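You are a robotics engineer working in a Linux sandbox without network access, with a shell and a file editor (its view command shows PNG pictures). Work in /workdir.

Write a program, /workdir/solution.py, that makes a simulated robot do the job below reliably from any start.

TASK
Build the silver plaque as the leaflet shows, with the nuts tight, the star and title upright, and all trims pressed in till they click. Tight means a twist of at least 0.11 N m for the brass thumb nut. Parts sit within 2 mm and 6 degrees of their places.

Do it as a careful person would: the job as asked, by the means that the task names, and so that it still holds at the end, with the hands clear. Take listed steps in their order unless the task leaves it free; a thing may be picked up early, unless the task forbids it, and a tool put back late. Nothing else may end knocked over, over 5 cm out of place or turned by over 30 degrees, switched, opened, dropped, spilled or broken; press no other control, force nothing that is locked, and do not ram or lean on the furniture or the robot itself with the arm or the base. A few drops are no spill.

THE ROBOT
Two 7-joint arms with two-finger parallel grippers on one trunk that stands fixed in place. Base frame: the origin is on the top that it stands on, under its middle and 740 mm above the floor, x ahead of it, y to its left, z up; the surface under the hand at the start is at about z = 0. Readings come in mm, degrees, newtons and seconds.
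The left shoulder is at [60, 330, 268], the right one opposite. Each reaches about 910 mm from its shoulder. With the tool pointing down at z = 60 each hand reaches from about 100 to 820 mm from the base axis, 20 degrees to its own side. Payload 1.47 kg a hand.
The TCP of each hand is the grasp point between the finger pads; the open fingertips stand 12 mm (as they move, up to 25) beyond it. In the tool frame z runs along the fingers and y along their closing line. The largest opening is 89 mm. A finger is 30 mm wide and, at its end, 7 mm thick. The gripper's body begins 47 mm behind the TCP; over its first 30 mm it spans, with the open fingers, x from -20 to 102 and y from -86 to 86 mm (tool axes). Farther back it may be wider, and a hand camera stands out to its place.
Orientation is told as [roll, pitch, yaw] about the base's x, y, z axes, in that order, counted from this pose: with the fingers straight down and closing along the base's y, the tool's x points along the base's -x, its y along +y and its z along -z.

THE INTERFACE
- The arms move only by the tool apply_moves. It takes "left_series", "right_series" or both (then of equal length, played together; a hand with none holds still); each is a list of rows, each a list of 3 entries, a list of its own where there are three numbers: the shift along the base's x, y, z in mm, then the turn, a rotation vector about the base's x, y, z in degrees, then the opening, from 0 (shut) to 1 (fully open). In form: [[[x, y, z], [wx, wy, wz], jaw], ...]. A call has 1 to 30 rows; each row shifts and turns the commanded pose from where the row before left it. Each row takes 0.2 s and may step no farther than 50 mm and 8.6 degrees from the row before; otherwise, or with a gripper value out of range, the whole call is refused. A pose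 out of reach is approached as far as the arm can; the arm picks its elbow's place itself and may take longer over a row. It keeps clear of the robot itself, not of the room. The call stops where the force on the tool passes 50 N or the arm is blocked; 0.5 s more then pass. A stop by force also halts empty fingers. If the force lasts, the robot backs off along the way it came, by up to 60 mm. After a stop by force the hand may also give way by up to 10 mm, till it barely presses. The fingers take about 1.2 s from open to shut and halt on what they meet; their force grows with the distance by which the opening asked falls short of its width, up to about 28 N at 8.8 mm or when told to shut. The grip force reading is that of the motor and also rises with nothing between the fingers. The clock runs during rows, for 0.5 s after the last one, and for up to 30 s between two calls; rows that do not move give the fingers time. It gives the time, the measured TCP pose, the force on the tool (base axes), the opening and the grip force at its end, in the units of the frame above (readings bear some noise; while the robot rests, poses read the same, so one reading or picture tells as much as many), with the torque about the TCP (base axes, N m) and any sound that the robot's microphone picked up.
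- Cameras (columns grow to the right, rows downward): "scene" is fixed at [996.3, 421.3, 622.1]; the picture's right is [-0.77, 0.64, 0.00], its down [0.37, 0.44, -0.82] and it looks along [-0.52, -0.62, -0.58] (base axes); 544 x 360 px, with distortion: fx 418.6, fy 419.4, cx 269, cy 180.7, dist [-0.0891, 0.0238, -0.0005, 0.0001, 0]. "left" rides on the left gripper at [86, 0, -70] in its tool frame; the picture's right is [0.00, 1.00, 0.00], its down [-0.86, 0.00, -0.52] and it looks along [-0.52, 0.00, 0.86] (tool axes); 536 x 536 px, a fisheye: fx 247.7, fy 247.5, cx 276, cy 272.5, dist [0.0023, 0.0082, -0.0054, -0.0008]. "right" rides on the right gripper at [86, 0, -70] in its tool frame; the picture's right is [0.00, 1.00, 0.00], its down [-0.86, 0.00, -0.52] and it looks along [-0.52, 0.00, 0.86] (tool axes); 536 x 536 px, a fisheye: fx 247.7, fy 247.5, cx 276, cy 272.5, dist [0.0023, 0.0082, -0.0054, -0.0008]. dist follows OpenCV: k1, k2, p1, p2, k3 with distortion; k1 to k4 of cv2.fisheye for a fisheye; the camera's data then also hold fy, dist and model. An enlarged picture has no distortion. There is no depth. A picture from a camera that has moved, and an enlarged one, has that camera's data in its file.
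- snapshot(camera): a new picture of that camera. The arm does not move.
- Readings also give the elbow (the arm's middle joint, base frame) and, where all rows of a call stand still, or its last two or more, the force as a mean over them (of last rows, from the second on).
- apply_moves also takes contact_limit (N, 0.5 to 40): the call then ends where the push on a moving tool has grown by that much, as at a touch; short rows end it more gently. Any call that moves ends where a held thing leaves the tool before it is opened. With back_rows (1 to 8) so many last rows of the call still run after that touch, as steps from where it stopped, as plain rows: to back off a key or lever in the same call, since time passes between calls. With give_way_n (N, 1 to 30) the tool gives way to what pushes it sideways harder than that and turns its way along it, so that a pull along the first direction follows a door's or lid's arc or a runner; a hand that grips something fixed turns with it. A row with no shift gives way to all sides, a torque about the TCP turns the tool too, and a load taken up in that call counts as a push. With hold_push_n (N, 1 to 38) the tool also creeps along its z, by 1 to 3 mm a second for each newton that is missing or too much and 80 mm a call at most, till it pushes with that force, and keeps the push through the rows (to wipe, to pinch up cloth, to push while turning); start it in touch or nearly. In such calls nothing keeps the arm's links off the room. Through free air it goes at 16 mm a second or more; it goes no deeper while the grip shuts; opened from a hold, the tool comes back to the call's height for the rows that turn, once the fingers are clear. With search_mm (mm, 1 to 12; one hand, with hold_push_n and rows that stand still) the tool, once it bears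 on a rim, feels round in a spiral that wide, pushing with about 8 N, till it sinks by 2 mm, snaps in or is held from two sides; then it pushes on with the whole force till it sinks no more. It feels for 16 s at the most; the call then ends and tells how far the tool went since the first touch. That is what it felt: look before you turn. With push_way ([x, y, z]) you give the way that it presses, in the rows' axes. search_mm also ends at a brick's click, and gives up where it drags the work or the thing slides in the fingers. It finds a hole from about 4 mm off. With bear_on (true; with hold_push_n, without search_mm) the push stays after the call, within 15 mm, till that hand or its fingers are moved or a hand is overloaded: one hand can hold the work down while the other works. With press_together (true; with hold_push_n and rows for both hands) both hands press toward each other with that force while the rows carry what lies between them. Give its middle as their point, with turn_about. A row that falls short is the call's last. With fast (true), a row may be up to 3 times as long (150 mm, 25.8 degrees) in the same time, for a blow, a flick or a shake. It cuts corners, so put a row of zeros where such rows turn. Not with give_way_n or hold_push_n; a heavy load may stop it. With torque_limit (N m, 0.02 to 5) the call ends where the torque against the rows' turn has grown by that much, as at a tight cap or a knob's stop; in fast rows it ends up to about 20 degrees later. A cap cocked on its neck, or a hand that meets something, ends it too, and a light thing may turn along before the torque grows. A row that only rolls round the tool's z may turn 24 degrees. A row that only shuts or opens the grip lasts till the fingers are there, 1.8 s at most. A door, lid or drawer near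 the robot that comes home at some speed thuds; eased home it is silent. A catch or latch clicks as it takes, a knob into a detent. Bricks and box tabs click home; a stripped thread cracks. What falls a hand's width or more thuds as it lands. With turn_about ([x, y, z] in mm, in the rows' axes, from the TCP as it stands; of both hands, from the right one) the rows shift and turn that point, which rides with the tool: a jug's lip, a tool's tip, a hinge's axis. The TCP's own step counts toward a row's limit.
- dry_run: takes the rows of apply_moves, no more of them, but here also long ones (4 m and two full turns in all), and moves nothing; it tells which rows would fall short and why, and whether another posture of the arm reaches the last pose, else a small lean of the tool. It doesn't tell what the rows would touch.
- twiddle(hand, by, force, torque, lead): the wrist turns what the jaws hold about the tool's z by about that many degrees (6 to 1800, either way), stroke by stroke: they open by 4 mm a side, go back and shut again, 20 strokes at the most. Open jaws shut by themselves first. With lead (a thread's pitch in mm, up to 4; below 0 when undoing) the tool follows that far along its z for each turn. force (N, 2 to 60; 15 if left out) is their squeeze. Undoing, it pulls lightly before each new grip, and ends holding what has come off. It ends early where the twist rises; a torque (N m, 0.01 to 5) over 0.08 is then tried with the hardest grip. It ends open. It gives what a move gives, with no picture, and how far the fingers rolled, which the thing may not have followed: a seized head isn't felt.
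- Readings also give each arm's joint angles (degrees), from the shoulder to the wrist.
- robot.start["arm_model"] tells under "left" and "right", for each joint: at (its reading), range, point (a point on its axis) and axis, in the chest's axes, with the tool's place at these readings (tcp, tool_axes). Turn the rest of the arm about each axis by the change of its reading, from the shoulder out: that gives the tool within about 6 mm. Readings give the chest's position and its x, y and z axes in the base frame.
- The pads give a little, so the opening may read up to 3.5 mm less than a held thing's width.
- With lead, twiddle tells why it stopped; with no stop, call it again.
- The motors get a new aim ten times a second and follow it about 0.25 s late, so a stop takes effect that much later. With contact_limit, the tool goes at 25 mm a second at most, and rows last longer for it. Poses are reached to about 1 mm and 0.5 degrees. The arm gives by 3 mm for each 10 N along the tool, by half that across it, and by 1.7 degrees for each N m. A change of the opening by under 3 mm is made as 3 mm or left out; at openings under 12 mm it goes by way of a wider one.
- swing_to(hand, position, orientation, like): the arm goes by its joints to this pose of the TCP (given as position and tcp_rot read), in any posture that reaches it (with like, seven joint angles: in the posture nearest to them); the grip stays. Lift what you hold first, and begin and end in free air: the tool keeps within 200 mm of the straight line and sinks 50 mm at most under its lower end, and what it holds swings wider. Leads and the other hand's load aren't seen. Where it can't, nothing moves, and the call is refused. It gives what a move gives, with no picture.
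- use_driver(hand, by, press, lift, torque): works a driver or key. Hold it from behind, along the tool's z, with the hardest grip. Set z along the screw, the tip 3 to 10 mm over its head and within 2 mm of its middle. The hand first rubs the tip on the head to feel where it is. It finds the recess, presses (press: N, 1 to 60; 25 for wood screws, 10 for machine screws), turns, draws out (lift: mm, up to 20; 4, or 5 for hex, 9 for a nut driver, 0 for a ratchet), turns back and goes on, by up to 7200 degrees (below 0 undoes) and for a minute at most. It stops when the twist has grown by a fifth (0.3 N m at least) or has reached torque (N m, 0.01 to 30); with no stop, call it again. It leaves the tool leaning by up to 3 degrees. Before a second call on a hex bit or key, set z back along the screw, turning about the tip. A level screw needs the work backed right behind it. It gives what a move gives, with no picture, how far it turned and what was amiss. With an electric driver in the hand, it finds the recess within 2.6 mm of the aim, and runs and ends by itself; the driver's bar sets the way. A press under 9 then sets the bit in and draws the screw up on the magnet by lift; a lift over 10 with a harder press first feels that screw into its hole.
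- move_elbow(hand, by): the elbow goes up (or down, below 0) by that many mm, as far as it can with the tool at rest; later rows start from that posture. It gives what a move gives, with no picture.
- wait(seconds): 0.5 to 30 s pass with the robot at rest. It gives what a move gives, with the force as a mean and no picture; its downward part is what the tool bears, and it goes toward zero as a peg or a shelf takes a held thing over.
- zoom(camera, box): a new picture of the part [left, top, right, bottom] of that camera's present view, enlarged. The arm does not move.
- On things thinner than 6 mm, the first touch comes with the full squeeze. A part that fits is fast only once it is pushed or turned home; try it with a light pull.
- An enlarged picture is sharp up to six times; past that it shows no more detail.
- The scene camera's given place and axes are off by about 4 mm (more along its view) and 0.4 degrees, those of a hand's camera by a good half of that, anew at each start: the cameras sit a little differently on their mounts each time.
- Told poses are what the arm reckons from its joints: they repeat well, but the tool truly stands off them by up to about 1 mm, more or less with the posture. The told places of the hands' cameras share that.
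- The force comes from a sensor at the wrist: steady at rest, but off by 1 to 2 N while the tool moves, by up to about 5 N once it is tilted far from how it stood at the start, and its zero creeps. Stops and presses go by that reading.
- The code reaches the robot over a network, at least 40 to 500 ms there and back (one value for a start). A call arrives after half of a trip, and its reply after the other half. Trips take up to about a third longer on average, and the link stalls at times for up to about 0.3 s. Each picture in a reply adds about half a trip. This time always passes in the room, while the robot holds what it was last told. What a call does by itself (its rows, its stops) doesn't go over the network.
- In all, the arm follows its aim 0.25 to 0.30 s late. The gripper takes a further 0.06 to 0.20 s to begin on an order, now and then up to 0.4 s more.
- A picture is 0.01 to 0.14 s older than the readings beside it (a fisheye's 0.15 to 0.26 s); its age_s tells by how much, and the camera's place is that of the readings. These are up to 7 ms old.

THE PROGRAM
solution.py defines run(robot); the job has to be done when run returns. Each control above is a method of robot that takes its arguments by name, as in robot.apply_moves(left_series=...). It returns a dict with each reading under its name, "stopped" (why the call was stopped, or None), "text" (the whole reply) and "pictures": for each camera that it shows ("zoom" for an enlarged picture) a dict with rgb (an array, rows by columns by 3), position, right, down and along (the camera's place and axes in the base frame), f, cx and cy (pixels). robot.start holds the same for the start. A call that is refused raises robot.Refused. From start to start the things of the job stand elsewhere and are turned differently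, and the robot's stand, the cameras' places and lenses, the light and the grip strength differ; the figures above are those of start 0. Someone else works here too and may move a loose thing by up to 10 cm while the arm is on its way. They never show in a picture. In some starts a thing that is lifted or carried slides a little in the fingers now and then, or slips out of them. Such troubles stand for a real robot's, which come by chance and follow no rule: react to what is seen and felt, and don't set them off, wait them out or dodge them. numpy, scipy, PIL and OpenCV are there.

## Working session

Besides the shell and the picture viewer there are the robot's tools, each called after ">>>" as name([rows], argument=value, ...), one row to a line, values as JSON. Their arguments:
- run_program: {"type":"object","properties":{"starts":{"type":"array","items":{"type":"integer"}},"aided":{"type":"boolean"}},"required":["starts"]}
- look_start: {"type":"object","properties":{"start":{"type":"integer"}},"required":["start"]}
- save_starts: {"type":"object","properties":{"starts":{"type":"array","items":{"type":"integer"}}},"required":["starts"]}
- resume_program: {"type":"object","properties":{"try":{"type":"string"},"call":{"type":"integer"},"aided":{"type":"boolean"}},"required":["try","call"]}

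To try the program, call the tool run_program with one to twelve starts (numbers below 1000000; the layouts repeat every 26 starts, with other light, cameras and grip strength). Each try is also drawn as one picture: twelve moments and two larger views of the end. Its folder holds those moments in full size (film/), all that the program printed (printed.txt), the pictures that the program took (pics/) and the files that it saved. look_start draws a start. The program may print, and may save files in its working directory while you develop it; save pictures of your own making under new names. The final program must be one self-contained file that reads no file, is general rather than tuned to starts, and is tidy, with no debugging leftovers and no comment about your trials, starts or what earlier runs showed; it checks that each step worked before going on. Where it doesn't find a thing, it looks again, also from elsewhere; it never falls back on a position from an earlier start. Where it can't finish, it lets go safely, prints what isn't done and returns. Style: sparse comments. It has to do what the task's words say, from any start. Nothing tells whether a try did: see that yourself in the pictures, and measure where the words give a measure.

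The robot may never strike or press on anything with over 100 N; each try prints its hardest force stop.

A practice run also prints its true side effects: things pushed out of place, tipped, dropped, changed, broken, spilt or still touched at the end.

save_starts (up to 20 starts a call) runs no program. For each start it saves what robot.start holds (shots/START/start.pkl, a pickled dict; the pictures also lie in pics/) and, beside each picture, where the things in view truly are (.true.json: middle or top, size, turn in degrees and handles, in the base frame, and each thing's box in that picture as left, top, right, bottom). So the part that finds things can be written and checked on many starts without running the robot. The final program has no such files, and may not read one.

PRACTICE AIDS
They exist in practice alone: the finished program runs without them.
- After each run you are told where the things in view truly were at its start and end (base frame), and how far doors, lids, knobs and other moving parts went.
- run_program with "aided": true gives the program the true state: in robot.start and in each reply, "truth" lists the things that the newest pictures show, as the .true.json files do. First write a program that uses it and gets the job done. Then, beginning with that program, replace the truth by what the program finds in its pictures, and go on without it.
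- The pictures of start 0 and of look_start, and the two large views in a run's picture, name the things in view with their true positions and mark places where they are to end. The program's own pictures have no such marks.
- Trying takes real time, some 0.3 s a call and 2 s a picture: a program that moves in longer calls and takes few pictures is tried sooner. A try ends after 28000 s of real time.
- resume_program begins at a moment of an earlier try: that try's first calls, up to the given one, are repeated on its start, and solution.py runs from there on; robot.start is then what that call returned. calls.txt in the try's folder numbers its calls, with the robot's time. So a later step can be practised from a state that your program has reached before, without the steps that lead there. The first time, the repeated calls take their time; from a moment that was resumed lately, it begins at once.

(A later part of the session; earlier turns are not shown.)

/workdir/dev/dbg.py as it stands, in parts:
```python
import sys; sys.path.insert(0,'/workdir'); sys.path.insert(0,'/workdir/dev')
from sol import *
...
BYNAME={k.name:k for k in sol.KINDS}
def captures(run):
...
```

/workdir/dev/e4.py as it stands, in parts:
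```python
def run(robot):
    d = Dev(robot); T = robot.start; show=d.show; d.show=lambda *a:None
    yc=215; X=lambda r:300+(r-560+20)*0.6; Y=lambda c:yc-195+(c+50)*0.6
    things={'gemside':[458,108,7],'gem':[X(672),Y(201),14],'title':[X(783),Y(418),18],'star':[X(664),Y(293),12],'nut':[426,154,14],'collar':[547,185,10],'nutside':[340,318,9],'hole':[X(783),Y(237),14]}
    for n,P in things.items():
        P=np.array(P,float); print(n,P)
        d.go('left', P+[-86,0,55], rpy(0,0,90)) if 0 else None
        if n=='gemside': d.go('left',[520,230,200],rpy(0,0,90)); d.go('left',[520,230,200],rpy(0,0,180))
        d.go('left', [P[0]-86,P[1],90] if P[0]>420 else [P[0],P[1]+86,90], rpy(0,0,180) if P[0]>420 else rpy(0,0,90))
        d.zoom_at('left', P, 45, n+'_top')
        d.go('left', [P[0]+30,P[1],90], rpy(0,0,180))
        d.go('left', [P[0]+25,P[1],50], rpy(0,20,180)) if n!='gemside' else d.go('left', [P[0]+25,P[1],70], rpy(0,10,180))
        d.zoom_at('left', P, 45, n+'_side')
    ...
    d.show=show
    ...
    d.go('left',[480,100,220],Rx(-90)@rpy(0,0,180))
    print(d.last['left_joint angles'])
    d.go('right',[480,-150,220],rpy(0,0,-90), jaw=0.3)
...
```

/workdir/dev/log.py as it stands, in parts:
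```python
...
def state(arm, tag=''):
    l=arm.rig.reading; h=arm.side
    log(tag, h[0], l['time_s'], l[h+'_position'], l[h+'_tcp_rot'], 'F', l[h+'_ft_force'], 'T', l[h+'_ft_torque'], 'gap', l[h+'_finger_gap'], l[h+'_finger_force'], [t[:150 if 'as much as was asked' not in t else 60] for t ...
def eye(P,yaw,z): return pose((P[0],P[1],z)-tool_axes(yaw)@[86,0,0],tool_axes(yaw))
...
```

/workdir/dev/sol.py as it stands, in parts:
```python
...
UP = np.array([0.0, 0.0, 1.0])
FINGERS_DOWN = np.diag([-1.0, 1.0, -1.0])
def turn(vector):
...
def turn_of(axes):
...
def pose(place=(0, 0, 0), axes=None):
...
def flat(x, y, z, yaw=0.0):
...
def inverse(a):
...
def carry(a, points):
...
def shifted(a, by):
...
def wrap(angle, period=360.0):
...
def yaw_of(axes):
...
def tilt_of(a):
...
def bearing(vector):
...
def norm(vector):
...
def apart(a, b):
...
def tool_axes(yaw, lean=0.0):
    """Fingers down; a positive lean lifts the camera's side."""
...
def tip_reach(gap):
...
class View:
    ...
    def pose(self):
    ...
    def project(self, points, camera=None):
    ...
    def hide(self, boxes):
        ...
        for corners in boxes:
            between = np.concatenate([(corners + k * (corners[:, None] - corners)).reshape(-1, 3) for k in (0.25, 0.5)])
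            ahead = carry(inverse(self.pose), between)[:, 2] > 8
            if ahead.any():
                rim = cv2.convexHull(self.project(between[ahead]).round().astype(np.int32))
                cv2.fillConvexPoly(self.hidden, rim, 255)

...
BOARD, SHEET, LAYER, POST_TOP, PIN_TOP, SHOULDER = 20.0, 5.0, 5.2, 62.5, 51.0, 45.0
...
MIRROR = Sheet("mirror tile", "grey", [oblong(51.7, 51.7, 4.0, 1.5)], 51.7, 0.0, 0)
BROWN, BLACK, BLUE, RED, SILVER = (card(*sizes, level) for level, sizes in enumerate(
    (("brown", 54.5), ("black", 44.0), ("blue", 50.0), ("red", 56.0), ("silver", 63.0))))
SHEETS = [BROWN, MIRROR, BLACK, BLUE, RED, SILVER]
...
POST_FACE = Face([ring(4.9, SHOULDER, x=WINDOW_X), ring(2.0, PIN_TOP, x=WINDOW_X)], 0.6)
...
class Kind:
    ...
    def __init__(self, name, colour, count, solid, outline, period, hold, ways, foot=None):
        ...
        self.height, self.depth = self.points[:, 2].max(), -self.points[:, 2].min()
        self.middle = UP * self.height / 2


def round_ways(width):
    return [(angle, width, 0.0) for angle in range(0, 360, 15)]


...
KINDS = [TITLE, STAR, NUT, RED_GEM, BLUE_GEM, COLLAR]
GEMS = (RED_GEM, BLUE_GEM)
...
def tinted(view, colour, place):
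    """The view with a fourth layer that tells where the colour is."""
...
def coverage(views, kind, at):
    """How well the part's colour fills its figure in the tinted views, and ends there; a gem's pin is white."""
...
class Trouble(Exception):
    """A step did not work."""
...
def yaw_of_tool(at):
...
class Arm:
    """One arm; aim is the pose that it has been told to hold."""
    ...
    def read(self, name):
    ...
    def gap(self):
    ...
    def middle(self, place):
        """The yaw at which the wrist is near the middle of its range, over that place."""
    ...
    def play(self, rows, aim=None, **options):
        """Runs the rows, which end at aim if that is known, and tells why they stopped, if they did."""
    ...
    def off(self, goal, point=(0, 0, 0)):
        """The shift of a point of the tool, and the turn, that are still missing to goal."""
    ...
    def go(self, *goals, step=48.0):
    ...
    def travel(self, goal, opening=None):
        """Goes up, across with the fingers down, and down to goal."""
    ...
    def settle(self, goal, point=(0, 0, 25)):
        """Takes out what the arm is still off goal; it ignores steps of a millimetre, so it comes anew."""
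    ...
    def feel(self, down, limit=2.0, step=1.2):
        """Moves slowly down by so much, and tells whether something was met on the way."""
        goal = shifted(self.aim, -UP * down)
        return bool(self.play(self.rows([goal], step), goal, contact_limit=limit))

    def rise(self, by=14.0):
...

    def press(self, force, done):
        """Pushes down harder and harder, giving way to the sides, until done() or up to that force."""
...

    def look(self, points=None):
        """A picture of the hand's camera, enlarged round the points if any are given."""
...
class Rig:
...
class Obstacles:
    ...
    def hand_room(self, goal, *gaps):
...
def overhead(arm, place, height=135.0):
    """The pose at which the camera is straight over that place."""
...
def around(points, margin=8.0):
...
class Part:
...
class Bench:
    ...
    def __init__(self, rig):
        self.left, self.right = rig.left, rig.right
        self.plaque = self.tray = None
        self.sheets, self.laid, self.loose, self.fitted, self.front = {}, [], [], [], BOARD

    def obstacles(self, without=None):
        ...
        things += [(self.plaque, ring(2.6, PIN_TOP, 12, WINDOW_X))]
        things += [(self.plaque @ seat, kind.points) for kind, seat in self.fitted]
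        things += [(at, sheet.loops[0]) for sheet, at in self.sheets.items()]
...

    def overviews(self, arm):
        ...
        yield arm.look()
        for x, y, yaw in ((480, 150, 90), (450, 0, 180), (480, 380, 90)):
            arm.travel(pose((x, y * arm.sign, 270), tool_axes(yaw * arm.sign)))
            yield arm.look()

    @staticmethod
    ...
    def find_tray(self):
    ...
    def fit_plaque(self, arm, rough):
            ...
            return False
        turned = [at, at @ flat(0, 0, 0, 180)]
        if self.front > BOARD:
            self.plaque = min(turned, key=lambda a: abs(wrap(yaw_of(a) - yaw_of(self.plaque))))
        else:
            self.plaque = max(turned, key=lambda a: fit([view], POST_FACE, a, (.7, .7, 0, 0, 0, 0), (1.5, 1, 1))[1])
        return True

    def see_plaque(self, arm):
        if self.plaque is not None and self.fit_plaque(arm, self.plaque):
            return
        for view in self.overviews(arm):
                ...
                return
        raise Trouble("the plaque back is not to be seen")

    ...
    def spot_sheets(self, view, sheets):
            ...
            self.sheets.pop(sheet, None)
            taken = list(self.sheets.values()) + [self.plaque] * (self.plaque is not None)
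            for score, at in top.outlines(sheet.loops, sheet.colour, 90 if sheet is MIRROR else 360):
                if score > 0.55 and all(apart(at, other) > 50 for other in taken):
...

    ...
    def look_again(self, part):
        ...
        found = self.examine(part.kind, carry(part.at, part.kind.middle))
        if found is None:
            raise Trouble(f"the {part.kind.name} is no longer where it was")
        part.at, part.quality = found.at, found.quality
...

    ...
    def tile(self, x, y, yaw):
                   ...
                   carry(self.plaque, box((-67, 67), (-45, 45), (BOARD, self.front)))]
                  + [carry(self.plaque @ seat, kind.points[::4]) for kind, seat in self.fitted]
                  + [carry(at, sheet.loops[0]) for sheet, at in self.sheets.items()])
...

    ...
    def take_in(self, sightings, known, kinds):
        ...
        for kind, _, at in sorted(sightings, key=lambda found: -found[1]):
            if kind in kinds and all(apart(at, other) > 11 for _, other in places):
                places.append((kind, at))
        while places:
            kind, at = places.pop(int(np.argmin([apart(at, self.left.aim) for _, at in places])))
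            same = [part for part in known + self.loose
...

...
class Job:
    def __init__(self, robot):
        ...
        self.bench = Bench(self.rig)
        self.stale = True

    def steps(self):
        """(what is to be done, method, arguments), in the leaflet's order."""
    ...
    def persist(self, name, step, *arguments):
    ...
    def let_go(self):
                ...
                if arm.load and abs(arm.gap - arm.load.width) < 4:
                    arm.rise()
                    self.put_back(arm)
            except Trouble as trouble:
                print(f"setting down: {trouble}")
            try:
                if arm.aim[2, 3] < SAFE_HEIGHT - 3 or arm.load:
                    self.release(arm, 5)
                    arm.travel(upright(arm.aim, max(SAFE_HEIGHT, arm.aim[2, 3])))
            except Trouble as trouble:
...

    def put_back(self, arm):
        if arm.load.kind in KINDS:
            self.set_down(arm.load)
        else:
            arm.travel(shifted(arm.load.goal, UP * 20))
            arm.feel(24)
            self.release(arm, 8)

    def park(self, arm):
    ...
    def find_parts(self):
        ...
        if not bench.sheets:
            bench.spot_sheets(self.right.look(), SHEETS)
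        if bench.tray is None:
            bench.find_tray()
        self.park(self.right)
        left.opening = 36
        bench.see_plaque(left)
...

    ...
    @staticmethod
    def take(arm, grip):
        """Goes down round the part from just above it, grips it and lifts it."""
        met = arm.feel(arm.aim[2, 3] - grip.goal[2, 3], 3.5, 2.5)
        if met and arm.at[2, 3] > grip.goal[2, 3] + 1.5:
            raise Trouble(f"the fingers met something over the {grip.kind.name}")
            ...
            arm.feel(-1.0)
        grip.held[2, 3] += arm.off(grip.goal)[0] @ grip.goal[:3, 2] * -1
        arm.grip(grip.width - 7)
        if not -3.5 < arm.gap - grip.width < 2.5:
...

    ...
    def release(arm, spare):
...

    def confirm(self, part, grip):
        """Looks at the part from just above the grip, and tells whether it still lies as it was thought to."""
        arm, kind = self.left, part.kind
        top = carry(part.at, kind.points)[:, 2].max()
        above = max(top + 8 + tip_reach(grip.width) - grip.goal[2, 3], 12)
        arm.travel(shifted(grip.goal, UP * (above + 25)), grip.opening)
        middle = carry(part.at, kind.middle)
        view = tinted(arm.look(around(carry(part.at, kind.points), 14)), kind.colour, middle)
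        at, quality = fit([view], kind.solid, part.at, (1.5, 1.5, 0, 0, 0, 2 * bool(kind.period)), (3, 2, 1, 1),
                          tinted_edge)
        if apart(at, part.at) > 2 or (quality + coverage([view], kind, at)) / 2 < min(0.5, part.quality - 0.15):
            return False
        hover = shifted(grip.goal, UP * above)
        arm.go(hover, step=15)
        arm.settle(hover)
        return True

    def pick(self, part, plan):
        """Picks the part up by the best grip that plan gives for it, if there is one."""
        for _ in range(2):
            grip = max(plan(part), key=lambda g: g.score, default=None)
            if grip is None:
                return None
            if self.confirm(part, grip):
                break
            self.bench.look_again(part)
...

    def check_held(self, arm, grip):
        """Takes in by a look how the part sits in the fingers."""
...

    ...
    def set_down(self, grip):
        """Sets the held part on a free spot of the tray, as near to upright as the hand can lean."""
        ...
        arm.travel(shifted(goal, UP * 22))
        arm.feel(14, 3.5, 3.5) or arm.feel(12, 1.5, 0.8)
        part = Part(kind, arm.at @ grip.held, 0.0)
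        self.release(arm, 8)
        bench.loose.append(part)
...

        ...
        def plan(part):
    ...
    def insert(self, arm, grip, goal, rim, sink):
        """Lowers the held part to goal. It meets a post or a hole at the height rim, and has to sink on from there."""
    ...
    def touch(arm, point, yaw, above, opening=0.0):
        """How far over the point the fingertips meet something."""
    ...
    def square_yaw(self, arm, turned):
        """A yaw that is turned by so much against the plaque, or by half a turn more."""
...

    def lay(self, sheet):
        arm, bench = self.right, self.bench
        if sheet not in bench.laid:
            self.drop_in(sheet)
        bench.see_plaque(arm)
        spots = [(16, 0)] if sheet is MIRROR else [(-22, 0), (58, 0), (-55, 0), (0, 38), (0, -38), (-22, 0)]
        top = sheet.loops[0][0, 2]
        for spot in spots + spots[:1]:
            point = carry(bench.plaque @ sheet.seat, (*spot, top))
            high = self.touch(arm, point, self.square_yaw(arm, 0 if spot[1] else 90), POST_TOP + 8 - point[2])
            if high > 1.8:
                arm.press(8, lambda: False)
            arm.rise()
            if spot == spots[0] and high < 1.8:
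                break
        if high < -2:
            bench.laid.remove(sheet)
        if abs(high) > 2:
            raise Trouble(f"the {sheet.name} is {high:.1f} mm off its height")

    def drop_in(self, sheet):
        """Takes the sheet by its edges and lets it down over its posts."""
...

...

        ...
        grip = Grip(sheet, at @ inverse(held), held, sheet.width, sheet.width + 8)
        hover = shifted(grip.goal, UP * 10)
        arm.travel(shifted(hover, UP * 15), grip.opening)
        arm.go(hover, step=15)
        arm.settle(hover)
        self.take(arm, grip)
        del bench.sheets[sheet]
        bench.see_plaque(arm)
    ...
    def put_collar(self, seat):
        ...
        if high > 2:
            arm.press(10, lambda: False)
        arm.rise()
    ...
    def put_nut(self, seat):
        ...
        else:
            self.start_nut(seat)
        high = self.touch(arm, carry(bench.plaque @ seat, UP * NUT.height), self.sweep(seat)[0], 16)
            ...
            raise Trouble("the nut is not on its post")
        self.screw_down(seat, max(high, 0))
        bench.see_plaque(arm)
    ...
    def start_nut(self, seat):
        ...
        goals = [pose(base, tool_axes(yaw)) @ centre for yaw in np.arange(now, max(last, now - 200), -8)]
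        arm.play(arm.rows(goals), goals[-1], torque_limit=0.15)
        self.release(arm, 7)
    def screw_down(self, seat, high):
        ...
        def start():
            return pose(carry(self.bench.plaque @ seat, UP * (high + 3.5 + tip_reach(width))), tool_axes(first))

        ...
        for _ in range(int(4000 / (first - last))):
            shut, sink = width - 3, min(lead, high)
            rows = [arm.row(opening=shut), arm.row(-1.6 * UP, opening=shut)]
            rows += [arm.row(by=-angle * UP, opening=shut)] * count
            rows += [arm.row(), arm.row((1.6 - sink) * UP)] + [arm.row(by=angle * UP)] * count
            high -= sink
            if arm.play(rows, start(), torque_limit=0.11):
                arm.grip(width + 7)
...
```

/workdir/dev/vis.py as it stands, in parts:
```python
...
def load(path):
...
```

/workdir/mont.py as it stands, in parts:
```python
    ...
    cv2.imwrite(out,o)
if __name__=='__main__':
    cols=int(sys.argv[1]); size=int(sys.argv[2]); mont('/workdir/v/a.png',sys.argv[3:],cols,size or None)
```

```bash
cd /workdir; python3 - <<'E'
def sub(path, old, new, n=1):
    s=open(path).read(); assert s.count(old)>=1, (path, old); open(path,'w').write(s.replace(old,new))
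sub('src/b_vision.py','''            between = np.concatenate([(corners + k * (corners[:, None] - corners)).reshape(-1, 3) for k in (0.25, 0.5)])
            ahead = carry(inverse(self.pose), between)[:, 2] > 8
            if ahead.any():
                rim = cv2.convexHull(self.project(between[ahead]).round().astype(np.int32))
''','''            points = np.concatenate([(corners + k * (corners[:, None] - corners)).reshape(-1, 3) for k in (0.25, 0.5)])
            ahead = carry(inverse(self.pose), points)[:, 2] > 8
            if ahead.any():
                rim = cv2.convexHull(self.project(points[ahead]).clip(-1e4, 1e4).round().astype(np.int32))
''')
g='src/g_bench.py'
sub(g,"kind.points[::4]) for","kind.points) for")
sub(g,'''        self.plaque = self.tray = None
''','''        self.plaque, self.tray, self.sureness = None, None, 0.0
''')
sub(g,'''        for x, y, yaw in ((480, 150, 90), (450, 0, 180), (480, 380, 90)):
            arm.travel(pose((x, y * arm.sign, 270), tool_axes(yaw * arm.sign)))
            yield arm.look()
''','''        for x, y in ((470, 300), (470, 50), (540, -100), (420, 400)):
            yield self.overview(arm, x, y * arm.sign)

    @staticmethod
    def overview(arm, x, y):
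        arm.travel(overhead(arm, (x, y), 270))
        return arm.look()
''')
sub(g,'''        turned = [at, at @ flat(0, 0, 0, 180)]
        if self.front > BOARD:
            self.plaque = min(turned, key=lambda a: abs(wrap(yaw_of(a) - yaw_of(self.plaque))))
        else:
            self.plaque = max(turned, key=lambda a: fit([view], POST_FACE, a, (.7, .7, 0, 0, 0, 0), (1.5, 1, 1))[1])
        return True
''','''        turned = [at, at @ flat(0, 0, 0, 180)]
        if self.plaque is not None:
            turned.sort(key=lambda a: abs(wrap(yaw_of(a) - yaw_of(self.plaque))))
        if not self.laid:
            # The middle post stands nearer to the top end.
            this, other = (fit([view], POST_FACE, a, (0.7, 0.7, 0, 0, 0, 0), (1.5, 1, 1))[1] for a in turned)
            self.sureness += this - other
        self.plaque, self.sureness = turned[int(self.sureness < 0)], abs(self.sureness)
        return True
''')
sub(g,'''            taken = list(self.sheets.values()) + [self.plaque] * (self.plaque is not None)
''','''            taken = list(self.sheets.values()) * (sheet is MIRROR) + [self.plaque] * bool(self.laid)
''')
sub(g,'''        if found is None:
            raise''','''        if found is None or any(apart(found.at, other.at) < 8 for other in self.loose):
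            raise''')
sub(g,'''            if kind in kinds and all(apart(at, other) > 11 for _, other in places):
                places.append((kind, at))
        while places:
''','''            if not any(other.covers(there, at[:3, 3]) for other, there in places):
                places.append((kind, at))
        places = [(kind, at) for kind, at in places if kind in kinds]
        while places:
''')
sub('src/c_parts.py','''        self.middle = UP * self.height / 2
''','''        self.middle = UP * self.height / 2

    def covers(self, at, point):
        outline = carry(at, self.outline)[:, :2].astype(np.float32)
        return cv2.pointPolygonTest(outline, (float(point[0]), float(point[1])), True) > -3.5
''')
h='src/h_job.py'
sub(h,'''        self.stale = True

    def steps''','''        self.stale, self.clicks = True, 0

    def steps''')
sub(h,'''        if arm.load.kind in KINDS:
            self.set_down(arm.load)
        else:
            arm.travel(shifted(arm.load.goal, UP * 20))
            arm.feel(24)
            self.release(arm, 8)
''','''        arm.travel(shifted(arm.load.goal, UP * 25))
        arm.feel(27, 2.0, 1.5)
        self.release(arm, 6)
''')
sub(h,'''            bench.spot_sheets(self.right.look(), SHEETS)
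        if bench.tray is None:
            bench.find_tray()
        self.park(self.right)
''','''            bench.spot_sheets(bench.overview(self.right, 470, -300), SHEETS)
        self.park(self.right)
        if bench.tray is None:
            bench.find_tray()
''')
sub(h,'''    def take(arm, grip):
        """Goes down round the part from just above it, grips it and lifts it."""
        met = arm.feel(arm.aim[2, 3] - grip.goal[2, 3], 3.5, 2.5)
''','''    def take(arm, grip, above):
        """Feels its way down round the part from that far above, grips it and lifts it."""
        hover = shifted(grip.goal, UP * above)
        if apart(arm.aim, hover) > 2:
            arm.travel(shifted(hover, UP * 15), grip.opening)
        arm.go(hover, step=15)
        arm.settle(hover)
        met = arm.feel(above, 3.5, 2.5)
''')
sub(h,'''        grip.held[2, 3] += arm.off(grip.goal)[0] @ grip.goal[:3, 2] * -1
''','''        grip.held[:3, 3] += arm.off(grip.goal)[0] @ grip.goal[:3, :3] * (1, 0, 1)
''')
s=open(h).read()
a=s.index("    def confirm("); b=s.index("    def check_held(")
s=s[:a]+'''    def confirm(self, part, grip):
        """Looks at the part from above the grip, and tells whether it still lies as it was thought to."""
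        arm, kind = self.left, part.kind
        arm.travel(shifted(grip.goal, UP * 45), grip.opening)
        view = tinted(arm.look(around(carry(part.at, kind.points), 14)), kind.colour, part.at[:3, 3])
        at, quality = fit([view], kind.solid, part.at, (1.5, 1.5, 0, 0, 0, 2 * bool(kind.period)), (3, 2, 1, 1),
                          tinted_edge)
        return apart(at, part.at) < 2 and (quality + coverage([view], kind, at)) / 2 > min(0.5, part.quality - 0.15)

    def pick(self, part, plan):
        """Picks the part up by the best grip that plan gives for it, if there is one."""
        grip = max(plan(part), key=lambda g: g.score, default=None)
        if grip and not self.confirm(part, grip):
            self.bench.look_again(part)
            grip = max(plan(part), key=lambda g: g.score, default=None)
            if grip:
                self.left.travel(shifted(grip.goal, UP * 45), grip.opening)
        if grip:
            part.misses += 1
            top = carry(part.at, part.kind.points)[:, 2].max()
            self.take(self.left, grip, top + 5 + tip_reach(grip.width) - grip.goal[2, 3])
            self.bench.loose.remove(part)
        return grip

'''+s[b:]
open(h,'w').write(s)
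sub(h,'''        if apart(arm.aim, hover) > 2:
            arm.travel(shifted(hover, UP * 15), grip.opening)
''','')
sub(h,'''        hover = shifted(grip.goal, UP * 10)
        arm.travel(shifted(hover, UP * 15), grip.opening)
        arm.go(hover, step=15)
        arm.settle(hover)
        self.take(arm, grip)
''','''        arm.travel(shifted(grip.goal, UP * 35), grip.opening)
        self.take(arm, grip, 10)
''')
sub(h,'''        arm.feel(14, 3.5, 3.5) or arm.feel(12, 1.5, 0.8)
        part = Part(kind, arm.at @ grip.held, 0.0)
''','''        arm.feel(16, 3.5, 3.0)
        if arm.at[2, 3] > goal[2, 3] + 2:
            arm.feel(10, 2.0, 0.8)
        part = Part(kind, arm.at @ grip.held, 0.0)
''')
s=open(h).read()
a=s.index("    def lay("); b=s.index("    def drop_in(")
s=s[:a]+'''    def lay(self, sheet):
        """Lays the sheet on the stack and pats it, on its ends too if it lies high."""
        arm, bench = self.right, self.bench
        if sheet in bench.laid:
            bench.see_plaque(arm)
        else:
            self.drop_in(sheet)
        for k, x in enumerate((0, 0) if sheet is MIRROR else (-22, 58, -56, -22)):
            point = carry(bench.plaque @ sheet.seat, (x, 0, sheet.loops[0][0, 2]))
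            high = self.touch(arm, point, self.square_yaw(arm, 90), POST_TOP + 8 - point[2], 20 * (sheet is MIRROR))
            if high > 2:
                arm.press(8)
            arm.rise()
            if k == 0 and high < 2:
                break
        if high < -2.5:
            bench.laid.remove(sheet)
        if not -2.5 <= high <= 2:
            raise Trouble(f"the {sheet.name} is {high:.1f} mm off its height")

'''+s[b:]
open(h,'w').write(s)
sub(h,"arm.press(10, lambda: False)","arm.press(10)")
sub('src/e_arm.py',"def press(self, force, done):","def press(self, force, done=lambda: False):")
sub(h,'''            shut, sink = width - 3, min(lead, high)
''','''            shut, sink = width - 3, np.clip(high, 0, lead)
''')
sub(h,'''            high -= sink
            if arm.play(rows, start(), torque_limit=0.11):''','''            high -= lead
            if arm.play(rows, start(), torque_limit=0.11) or high < -2:''')
sub(h,"UP * (high + 3.5 + tip_reach(width))","UP * (max(high, 0) + 3.5 + tip_reach(width))")
sub(h,'''        arm.rise()
        if self.rig.clicks == self.clicks:
            raise Trouble(f"the {kind.name} has not clicked")
''','''        arm.rise()
        if self.rig.clicks == self.clicks:
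            high = self.touch(arm, carry(place, UP * kind.height), yaw, 8)
            arm.rise()
            if high > 1:
                raise Trouble(f"the {kind.name} has not gone home")
            print(f"{kind.name}: it is down, but no click was heard")
''')
E
cat > dev/trace.py <<'E'


# ---- dev only ----
import pickle as _pickle, time as _time, sys as _sys, os as _os, traceback as _tb
np.set_printoptions(precision=2, suppress=True, linewidth=200)
_T0=_time.time(); _N=[0]; _C=[0]; _KEEP=True
def p6(a): return np.r_[a[:3,3], turn_of(a[:3,:3])] if a is not None else None
def pp(a): return None if a is None else f'{a[:3,3]} tilt {tilt_of(a):.0f} yaw {yaw_of(a):.1f}'
def log(*a): print(*a, file=open('log.txt','a'), flush=True)
def _who(skip=()):
    f=_sys._getframe(2); names=[]
    while f and len(names)<3:
        n=f.f_code.co_name
        if n in ('persist','run'): break
        if not n.startswith(('<','_')) and n not in ('call','ask','picture','play','look','wrapped'): names.append(n)
        f=f.f_back
    return '<'.join(names)
_ask=Rig.ask
def _ask2(self,name,**a):
    r=_ask(self,name,**a); _C[0]+=1
    if name not in ('zoom','snapshot'):
        h='left' if 'left_series' in a or a.get('hand')=='left' else 'right'
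        extra=[t[:46] if 'as much as was asked' in t or 'torque grew' in t else t[:260] for t in r['text'].split('\n') if t and not t.startswith(('left_','right_','chest','time_s','left joints','right joints'))]
        log(f'#{_C[0]} {r["time_s"]:.0f}s',h[0],_who(),len(a.get(h+'_series',())),r[h+'_position'],r[h+'_tcp_rot'],'F',r[h+'_ft_force'],'Tz',r[h+'_ft_torque'][2],'gap',r[h+'_finger_gap'],r[h+'_finger_force'],'j7',r[h+'_joint angles'][6],extra or '')
    return r
Rig.ask=_ask2
_look=Arm.look
def _look2(self,points=None):
    view=_look(self,points); _N[0]+=1; n=f'{_N[0]:03d}_'+_who().split('<')[0]
    cv2.imwrite(n+'.png', view.rgb[..., 2::-1].astype(np.uint8))
    _pickle.dump(dict(lens=view.lens, told=view.told, fix=view.mount.fix, white=view.mount.white, hidden=cv2.imencode('.png',view.hidden)[1], tool=view.tool), open(n+'.view','wb'))
    log('   pic',n); return view
Arm.look=_look2
_fit=fit
def fit(views,shape,guess,loose,reaches,judge=first_edge):
    at,q=_fit(views,shape,guess,loose,reaches,judge); w=_who()
    if not any(x in w for x in ('locate','tried','read_title')): log('   fit',w,pp(at),'d',np.r_[at[:3,3]-guess[:3,3],turn_of(at[:3,:3]@guess[:3,:3].T)],'q %.2f'%q); _pickle.dump((_N[0],w,guess,at,q),open('fits.pkl','ab'))
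    return at,q
_cal=calibrate
def calibrate(views,*a):
    at,q=_cal(views,*a); log('   calibrate',pp(at),'q %.2f'%q,p6(views[0].mount.fix)); return at,q
_loc=locate
def locate(views,kind,rough):
    at,q=_loc(views,kind,rough); log('   LOCATE',kind.name,pp(at),'q %.2f'%q,'from',rough); _pickle.dump((_N[0],kind.name,rough,at,q),open('locs.pkl','ab')); return at,q
_take=Job.take
def _take2(arm,grip,above):
    log('   TAKE',grip.kind.name,grip.goal[:3,3],'yaw %.0f'%yaw_of_tool(grip.goal),'held',grip.held[:3,3],'open',grip.opening,'score %.1f'%grip.score); return _take(arm,grip,above)
Job.take=staticmethod(_take2)
_NAMES={k.name:k for k in KINDS+SHEETS}
def dump(job):
    b=job.bench
    return dict(calls=_C[0],fix=[(a.mount.fix,a.mount.white) for a in (job.left,job.right)],plaque=b.plaque,tray=b.tray,sureness=b.sureness,front=b.front,sheets={s.name:a for s,a in b.sheets.items()},laid=[s.name for s in b.laid],loose=[(p.kind.name,p.at,p.quality,p.misses) for p in b.loose],fitted=[(k.name,s) for k,s in b.fitted],stale=job.stale)
def restore(job,d):
    b=job.bench
    for a,(f,w) in zip((job.left,job.right),d['fix']): a.mount.fix,a.mount.white=f,w
    b.plaque,b.tray,b.sureness,b.front=d['plaque'],d['tray'],d['sureness'],d['front']; job.stale=d['stale']; _C[0]=d['calls']
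    b.sheets={_NAMES[n]:a for n,a in d['sheets'].items()}; b.laid=[_NAMES[n] for n in d['laid']]; b.fitted=[(_NAMES[n],s) for n,s in d['fitted']]
    b.loose=[Part(_NAMES[n],a,q) for n,a,q,m in d['loose']]
_persist=Job.persist; _S=[0]
def _persist2(self,name,step,*a):
    log(f'==== step {_S[0]} {name} after call {_C[0]} real {_time.time()-_T0:.0f}'); _pickle.dump(dump(self),open(f'state{_S[0]:02d}.pkl','wb')); _S[0]+=1
    def wrapped(*a):
        try: return step(*a)
        except Trouble as t: log('!!!! TROUBLE',t,[f.name for f in _tb.extract_tb(t.__traceback__)][1:]); raise
    return _persist(self,name,wrapped,*a)
Job.persist=_persist2
class Resumed:
    def __init__(s,robot):
        s.r=robot; pics={c:robot.snapshot(camera=c)['pictures'][c] for c in ('left','right')}
        s.start=dict(robot.wait(seconds=0.5)); s.start['pictures']=pics
    def __getattr__(s,n): return getattr(s.r,n)
def run_steps(robot,first=0,last=99,state=None):
    job=Job(Resumed(robot) if state else robot)
    if state: restore(job,_pickle.load(open(state,'rb'))); _S[0]=first; _C[0]+=3
    steps=job.steps()[first:last]
    while steps and job.persist(*steps[0]): steps.pop(0)
    _pickle.dump(dump(job),open(f'state{_S[0]:02d}.pkl','wb')); log(f'==== end after call {_C[0]} real {_time.time()-_T0:.0f}')
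    print('left:',[s[0] for s in steps],'calls',_C[0],'real',round(_time.time()-_T0)); return job
E
cat > dev/mock.py <<'E'
"""Kinematic stand-in: checks planning, row limits and code paths without pictures."""
import sys,os; sys.path.insert(0,'/workdir/dev')
from dbg import *
import sol, time
from scipy.spatial.transform import Rotation
class Robot:
    class Refused(Exception): pass
    def __init__(s,st,parts,P,tray,sheets):
        s.start=st; s.parts=parts; s.P=P; s.tray=tray; s.sheets=sheets; s.t=0; s.calls=0; s.pics=0
        s.at={h:pose(st[h+'_position'],tool_axes(0)) for h in ('left','right')}; s.yaw={'left':0,'right':0}; s.gap={'left':89,'right':89}; s.force=0; s.job=None
    def apply_moves(s,left_series=None,right_series=None,**o):
        h='left' if left_series else 'right'; rows=left_series or right_series; assert 1<=len(rows)<=30; stopped=None; arm=getattr(s.job,h); s.calls+=1; text=''
        import inspect; stack=[f.function for f in inspect.stack(0)]
        for sh,tu,op in rows:
            a=s.at[h]; roll=norm(sh)<1e-9 and norm(np.cross(tu,a[:3,2]))<0.3
            assert norm(sh)<=50 and norm(tu)<=(24 if roll else 8.6) and 0<=op<=1,(sh,tu,op)
            b=pose(a[:3,3]+sh,turn(tu)@a[:3,:3]); s.yaw[h]+=wrap(yaw_of_tool(b)-yaw_of_tool(a)); s.at[h]=b; s.t+=.2
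            j7=arm.sign*(s.yaw[h]-arm.middle(b[:3,3])); 
            if abs(j7)>168: print('J7',h,round(j7),stack[2:6])
            fl=inspect.stack(0); loc={f.function:f.frame.f_locals for f in fl}
            g=op*89
            if 'take' in stack and g<loc['take']['grip'].width: g=loc['take']['grip'].width
            elif arm.load and g<arm.load.width: g=arm.load.width
            s.gap[h]=g
            if s.job.bench.tray is not None and s.job.bench.plaque is not None and 'feel' not in stack and 'screw_down' not in stack and 'start_nut' not in stack and 'press' not in stack and 'grip' not in stack:
                r=s.job.bench.obstacles().hand_room(b,g)
                if r<0.5: print('ROOM',round(r,1),b[:3,3].round(),round(yaw_of_tool(b)),stack[2:6])
            if 'contact_limit' in o and sh[2]<0:
                z=None
                if 'touch' in stack: z=loc['touch']['goal'][2,3]
                if 'insert' in stack: z=loc['insert']['goal'][2,3]
                if 'set_down' in stack: z=loc['set_down']['goal'][2,3]
                if z is not None and b[2,3]<z: b[2,3]=z; stopped='force'; break
            if 'torque_limit' in o and tu[2]<0 and ('clinch' in stack or ('screw_down' in stack and loc['screw_down']['high']<0)): stopped='torque'; break
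        if 'press' in stack: text='heard: snap'
        s.t+=.8; r=dict(stopped=stopped,text=text)
        for k in ('left','right'):
            ar=getattr(s.job,k)
            r.update({k+'_position':list(s.at[k][:3,3]),k+'_tcp_rot':list(Rotation.from_matrix(s.at[k][:3,:3]@FINGERS_DOWN).as_euler('xyz',degrees=True)),k+'_finger_gap':s.gap[k],k+'_ft_force':[0,0,0],k+'_joint angles':[0]*6+[ar.sign*(s.yaw[k]-ar.middle(s.at[k][:3,3]))]})
        return r
def mock(n,parts,verbose=True):
    st=pickle.load(open(f'/workdir/shots/{n}/start.pkl','rb')); T={}
    for c in ('left','right','scene'):
        for t in json.load(open(f'/workdir/shots/{n}/pics/000_{c}.true.json'))['things']: T.setdefault(t['name'],t)
    at=lambda t,z:flat(*t['centre'][:2],z,t['yaw']+90)
    P=at(T['plaque back'],0); sheets={s:at(T[s.name.replace(' card',' window card')],14) for s in SHEETS}
    tray=flat(450,round((sheets[BLUE][1,3]+375-35)/50)*50+35,0)
    R=Robot(st,parts,P,tray,sheets); job=Job(R); R.job=job; b=job.bench
    def see_plaque(arm): arm.travel(overhead(arm,P[:3,3])); b.plaque=P; R.pics+=1
    def see_sheet(arm,s): arm.travel(overhead(arm,sheets[s][:3,3])); b.sheets[s]=sheets[s]; R.pics+=1; return sheets[s]
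    def survey():
        if not b.loose and not b.fitted: b.loose=[Part(k,a,.8) for k,a in parts]
    def look_again(p):
        a=p.at; t=tilt_of(a); k=p.kind; new=0 if t<(12 if k in GEMS else 40) else 46 if k in GEMS and t<65 else 90
        c=carry(a,k.middle); A=turn(UP*yaw_of(a)) if k.period else turn(UP*bearing(a[:3,2]))@turn((0,new,0))
        p.at=pose(c-A@k.middle,A); p.at[2,3]+=6-carry(p.at,k.points)[:,2].min()
        if verbose: print('   tidied',k.name,'lean',round(np.degrees(np.arccos(-job.left.aim[2,2]))),'yaw',round(yaw_of_tool(job.left.aim)),'left',round(t),'->',new,p.at[:3,3].round())
    b.see_plaque=see_plaque; b.see_sheet=see_sheet; b.survey=survey; b.look_again=look_again
    b.see_front=lambda arm:(see_plaque(arm),P)[1]; b.calibrate=lambda arm:None; b.find_tray=lambda:setattr(b,'tray',tray); b.spot_sheets=lambda v,s:b.sheets.update(sheets)
    b.overview=lambda arm,x,y:arm.travel(overhead(arm,(x,y),270))
    job.confirm=lambda p,g:(job.left.travel(shifted(g.goal,UP*45),g.opening),True)[1]; job.check_held=lambda a,g:None; job.check_trim=lambda k,s:P@s
    take=Job.take; ins=job.insert
    def take2(arm,g,above):
        if verbose and g.kind in KINDS: print('  take',g.kind.name,'tilt',round(np.degrees(np.arccos(-g.held[2,2]))),g.goal[:3,3].round(),'yaw',round(yaw_of_tool(g.goal)),'held',g.held[:3,3].round(1),'spare',round(g.opening-g.width),'score %.1f'%g.score,end='')
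        take(arm,g,above)
    def ins2(arm,g,goal,*a):
        if verbose and g.kind in KINDS: print('   place yaw',round(yaw_of_tool(goal)),'room %.1f'%b.obstacles().hand_room(goal,g.width+4.5,g.width))
        ins(arm,g,goal,*a)
    job.take=take2; job.insert=ins2
    t0=time.time()
    for step in job.steps():
        if not job.persist(*step): print('FAILED',step[0]); break
    print('layout',n,'robot s',round(R.t),'calls',R.calls,'cpu',round(time.time()-t0))
if __name__=='__main__':
    for n in map(int,sys.argv[1:]):
        f=f'/tmp/parts{n}.pkl'
        if not os.path.exists(f): pickle.dump([(k.name,locate(vs,k,a[:3,3])[0]) for _,k,a,vs in captures(f'/workdir/runs/013_start{n}')],open(f,'wb'))
        mock(n,[(BYNAME[k],a) for k,a in pickle.load(open(f,'rb'))])
E
./build.sh; (timeout 550 python3 dev/mock.py 9 > /tmp/m9.txt 2>&1 &  timeout 550 python3 dev/mock.py 17 > /tmp/m17.txt 2>&1; wait); cat /tmp/m9.txt | cut -c1-200 | head -60;  cat /tmp/m17.txt | cut -c1-200 | head -60
```

```text
1717 solution.py
/workdir/dev/mock.py:64: RuntimeWarning: invalid value encountered in arccos
  if verbose and g.kind in KINDS: print('  take',g.kind.name,'tilt',round(np.degrees(np.arccos(-g.held[2,2]))),g.goal[:3,3].round(),'yaw',round(yaw_of_tool(g.goal)),'held',g.held[:3,3].round(1),'spare
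  take blue gem tilt 180 [446. 151.  27.] yaw -165 held [-11.    0.   15.3] spare 5 score -9.8   tidied blue gem lean 65 yaw 124 left 115 -> 90 [487. 205.  13.]
  take blue gem tilt 90 [493. 195.  34.] yaw 124 held [-11.6   0.   20.9] spare 9 score 1.1   tidied blue gem lean 44 yaw 124 left 46 -> 46 [503. 203.  11.]
  take blue gem tilt 46 [508. 195.  36.] yaw 124 held [-10.    0.   24.8] spare 9 score 6.9   tidied blue gem lean 46 yaw 124 left 0 -> 0 [520. 200.  10.]
Traceback (most recent call last):
  File "/workdir/dev/mock.py", line 78, in <module>
    mock(n,[(BYNAME[k],a) for k,a in pickle.load(open(f,'rb'))])
    ~~~~^^^^^^^^^^^^^^^^^^^^^^^^^^^^^^^^^^^^^^^^^^^^^^^^^^^^^^^^
  File "/workdir/dev/mock.py", line 72, in mock
    if not job.persist(*step): print('FAILED',step[0]); break
           ~~~~~~~~~~~^^^^^^^
  File "/workdir/dev/sol.py", line 1261, in persist
    step(*arguments)
    ~~~~^^^^^^^^^^^^
  File "/workdir/dev/sol.py", line 1438, in tidy_all
    if not any(self.tidy(part) for part in sorted(tilted, key=lambda p: apart(p.at, self.left.aim))):
           ~~~^^^^^^^^^^^^^^^^^^^^^^^^^^^^^^^^^^^^^^^^^^^^^^^^^^^^^^^^^^^^^^^^^^^^^^^^^^^^^^^^^^^^^^
  File "/workdir/dev/sol.py", line 1438, in <genexpr>
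    if not any(self.tidy(part) for part in sorted(tilted, key=lambda p: apart(p.at, self.left.aim))):
               ~~~~~~~~~^^^^^^
  File "/workdir/dev/sol.py", line 1429, in tidy
    grip = self.pick(part, self.tidy_grips)
  File "/workdir/dev/sol.py", line 1363, in pick
    self.take(self.left, grip, top + 5 + tip_reach(grip.width) - grip.goal[2, 3])
    ~~~~~~~~~^^^^^^^^^^^^^^^^^^^^^^^^^^^^^^^^^^^^^^^^^^^^^^^^^^^^^^^^^^^^^^^^^^^^
  File "/workdir/dev/mock.py", line 64, in take2
    if verbose and g.kind in KINDS: print('  take',g.kind.name,'tilt',round(np.degrees(np.arccos(-g.held[2,2]))),g.goal[:3,3].round(),'yaw',round(yaw_of_tool(g.goal)),'held',g.held[:3,3].round(1),'spa
                                                                      ~~~~~^^^^^^^^^^^^^^^^^^^^^^^^^^^^^^^^^^^^^
ValueError: cannot convert float NaN to integer
/workdir/dev/mock.py:64: RuntimeWarning: invalid value encountered in arccos
  if verbose and g.kind in KINDS: print('  take',g.kind.name,'tilt',round(np.degrees(np.arccos(-g.held[2,2]))),g.goal[:3,3].round(),'yaw',round(yaw_of_tool(g.goal)),'held',g.held[:3,3].round(1),'spare
  take collar tilt 23 [552.  55.  29.] yaw 82 held [-13.3   0.   26.3] spare 9 score 5.3   tidied collar lean 23 yaw 85 left 0 -> 0 [550. 100.   6.]
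  take nut tilt 26 [625. 113.  30.] yaw -174 held [-14.1   0.   27.3] spare 9 score 6.6   tidied nut lean 26 yaw -155 left 0 -> 0 [535. 134.   6.]
  take star tilt 10 [330. 207.  30.] yaw -167 held [12.3 -2.1 26.7] spare 9 score 6.0   tidied star lean 10 yaw -175 left 0 -> 0 [385. 100.   6.]
Traceback (most recent call last):
  File "/workdir/dev/mock.py", line 78, in <module>
    mock(n,[(BYNAME[k],a) for k,a in pickle.load(open(f,'rb'))])
    ~~~~^^^^^^^^^^^^^^^^^^^^^^^^^^^^^^^^^^^^^^^^^^^^^^^^^^^^^^^^
  File "/workdir/dev/mock.py", line 72, in mock
    if not job.persist(*step): print('FAILED',step[0]); break
           ~~~~~~~~~~~^^^^^^^
  File "/workdir/dev/sol.py", line 1261, in persist
    step(*arguments)
    ~~~~^^^^^^^^^^^^
  File "/workdir/dev/sol.py", line 1584, in put_collar
    self.bring(COLLAR, seat, POST_TOP, 3.5)
    ~~~~~~~~~~^^^^^^^^^^^^^^^^^^^^^^^^^^^^^
  File "/workdir/dev/sol.py", line 1555, in bring
    grip = self.fetch(kind, seat)
  File "/workdir/dev/sol.py", line 1464, in fetch
    grip = self.pick(parts[0], plan)
  File "/workdir/dev/sol.py", line 1363, in pick
    self.take(self.left, grip, top + 5 + tip_reach(grip.width) - grip.goal[2, 3])
    ~~~~~~~~~^^^^^^^^^^^^^^^^^^^^^^^^^^^^^^^^^^^^^^^^^^^^^^^^^^^^^^^^^^^^^^^^^^^^
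  File "/workdir/dev/mock.py", line 64, in take2
    if verbose and g.kind in KINDS: print('  take',g.kind.name,'tilt',round(np.degrees(np.arccos(-g.held[2,2]))),g.goal[:3,3].round(),'yaw',round(yaw_of_tool(g.goal)),'held',g.held[:3,3].round(1),'spa
                                                                      ~~~~~^^^^^^^^^^^^^^^^^^^^^^^^^^^^^^^^^^^^^
ValueError: cannot convert float NaN to integer
```

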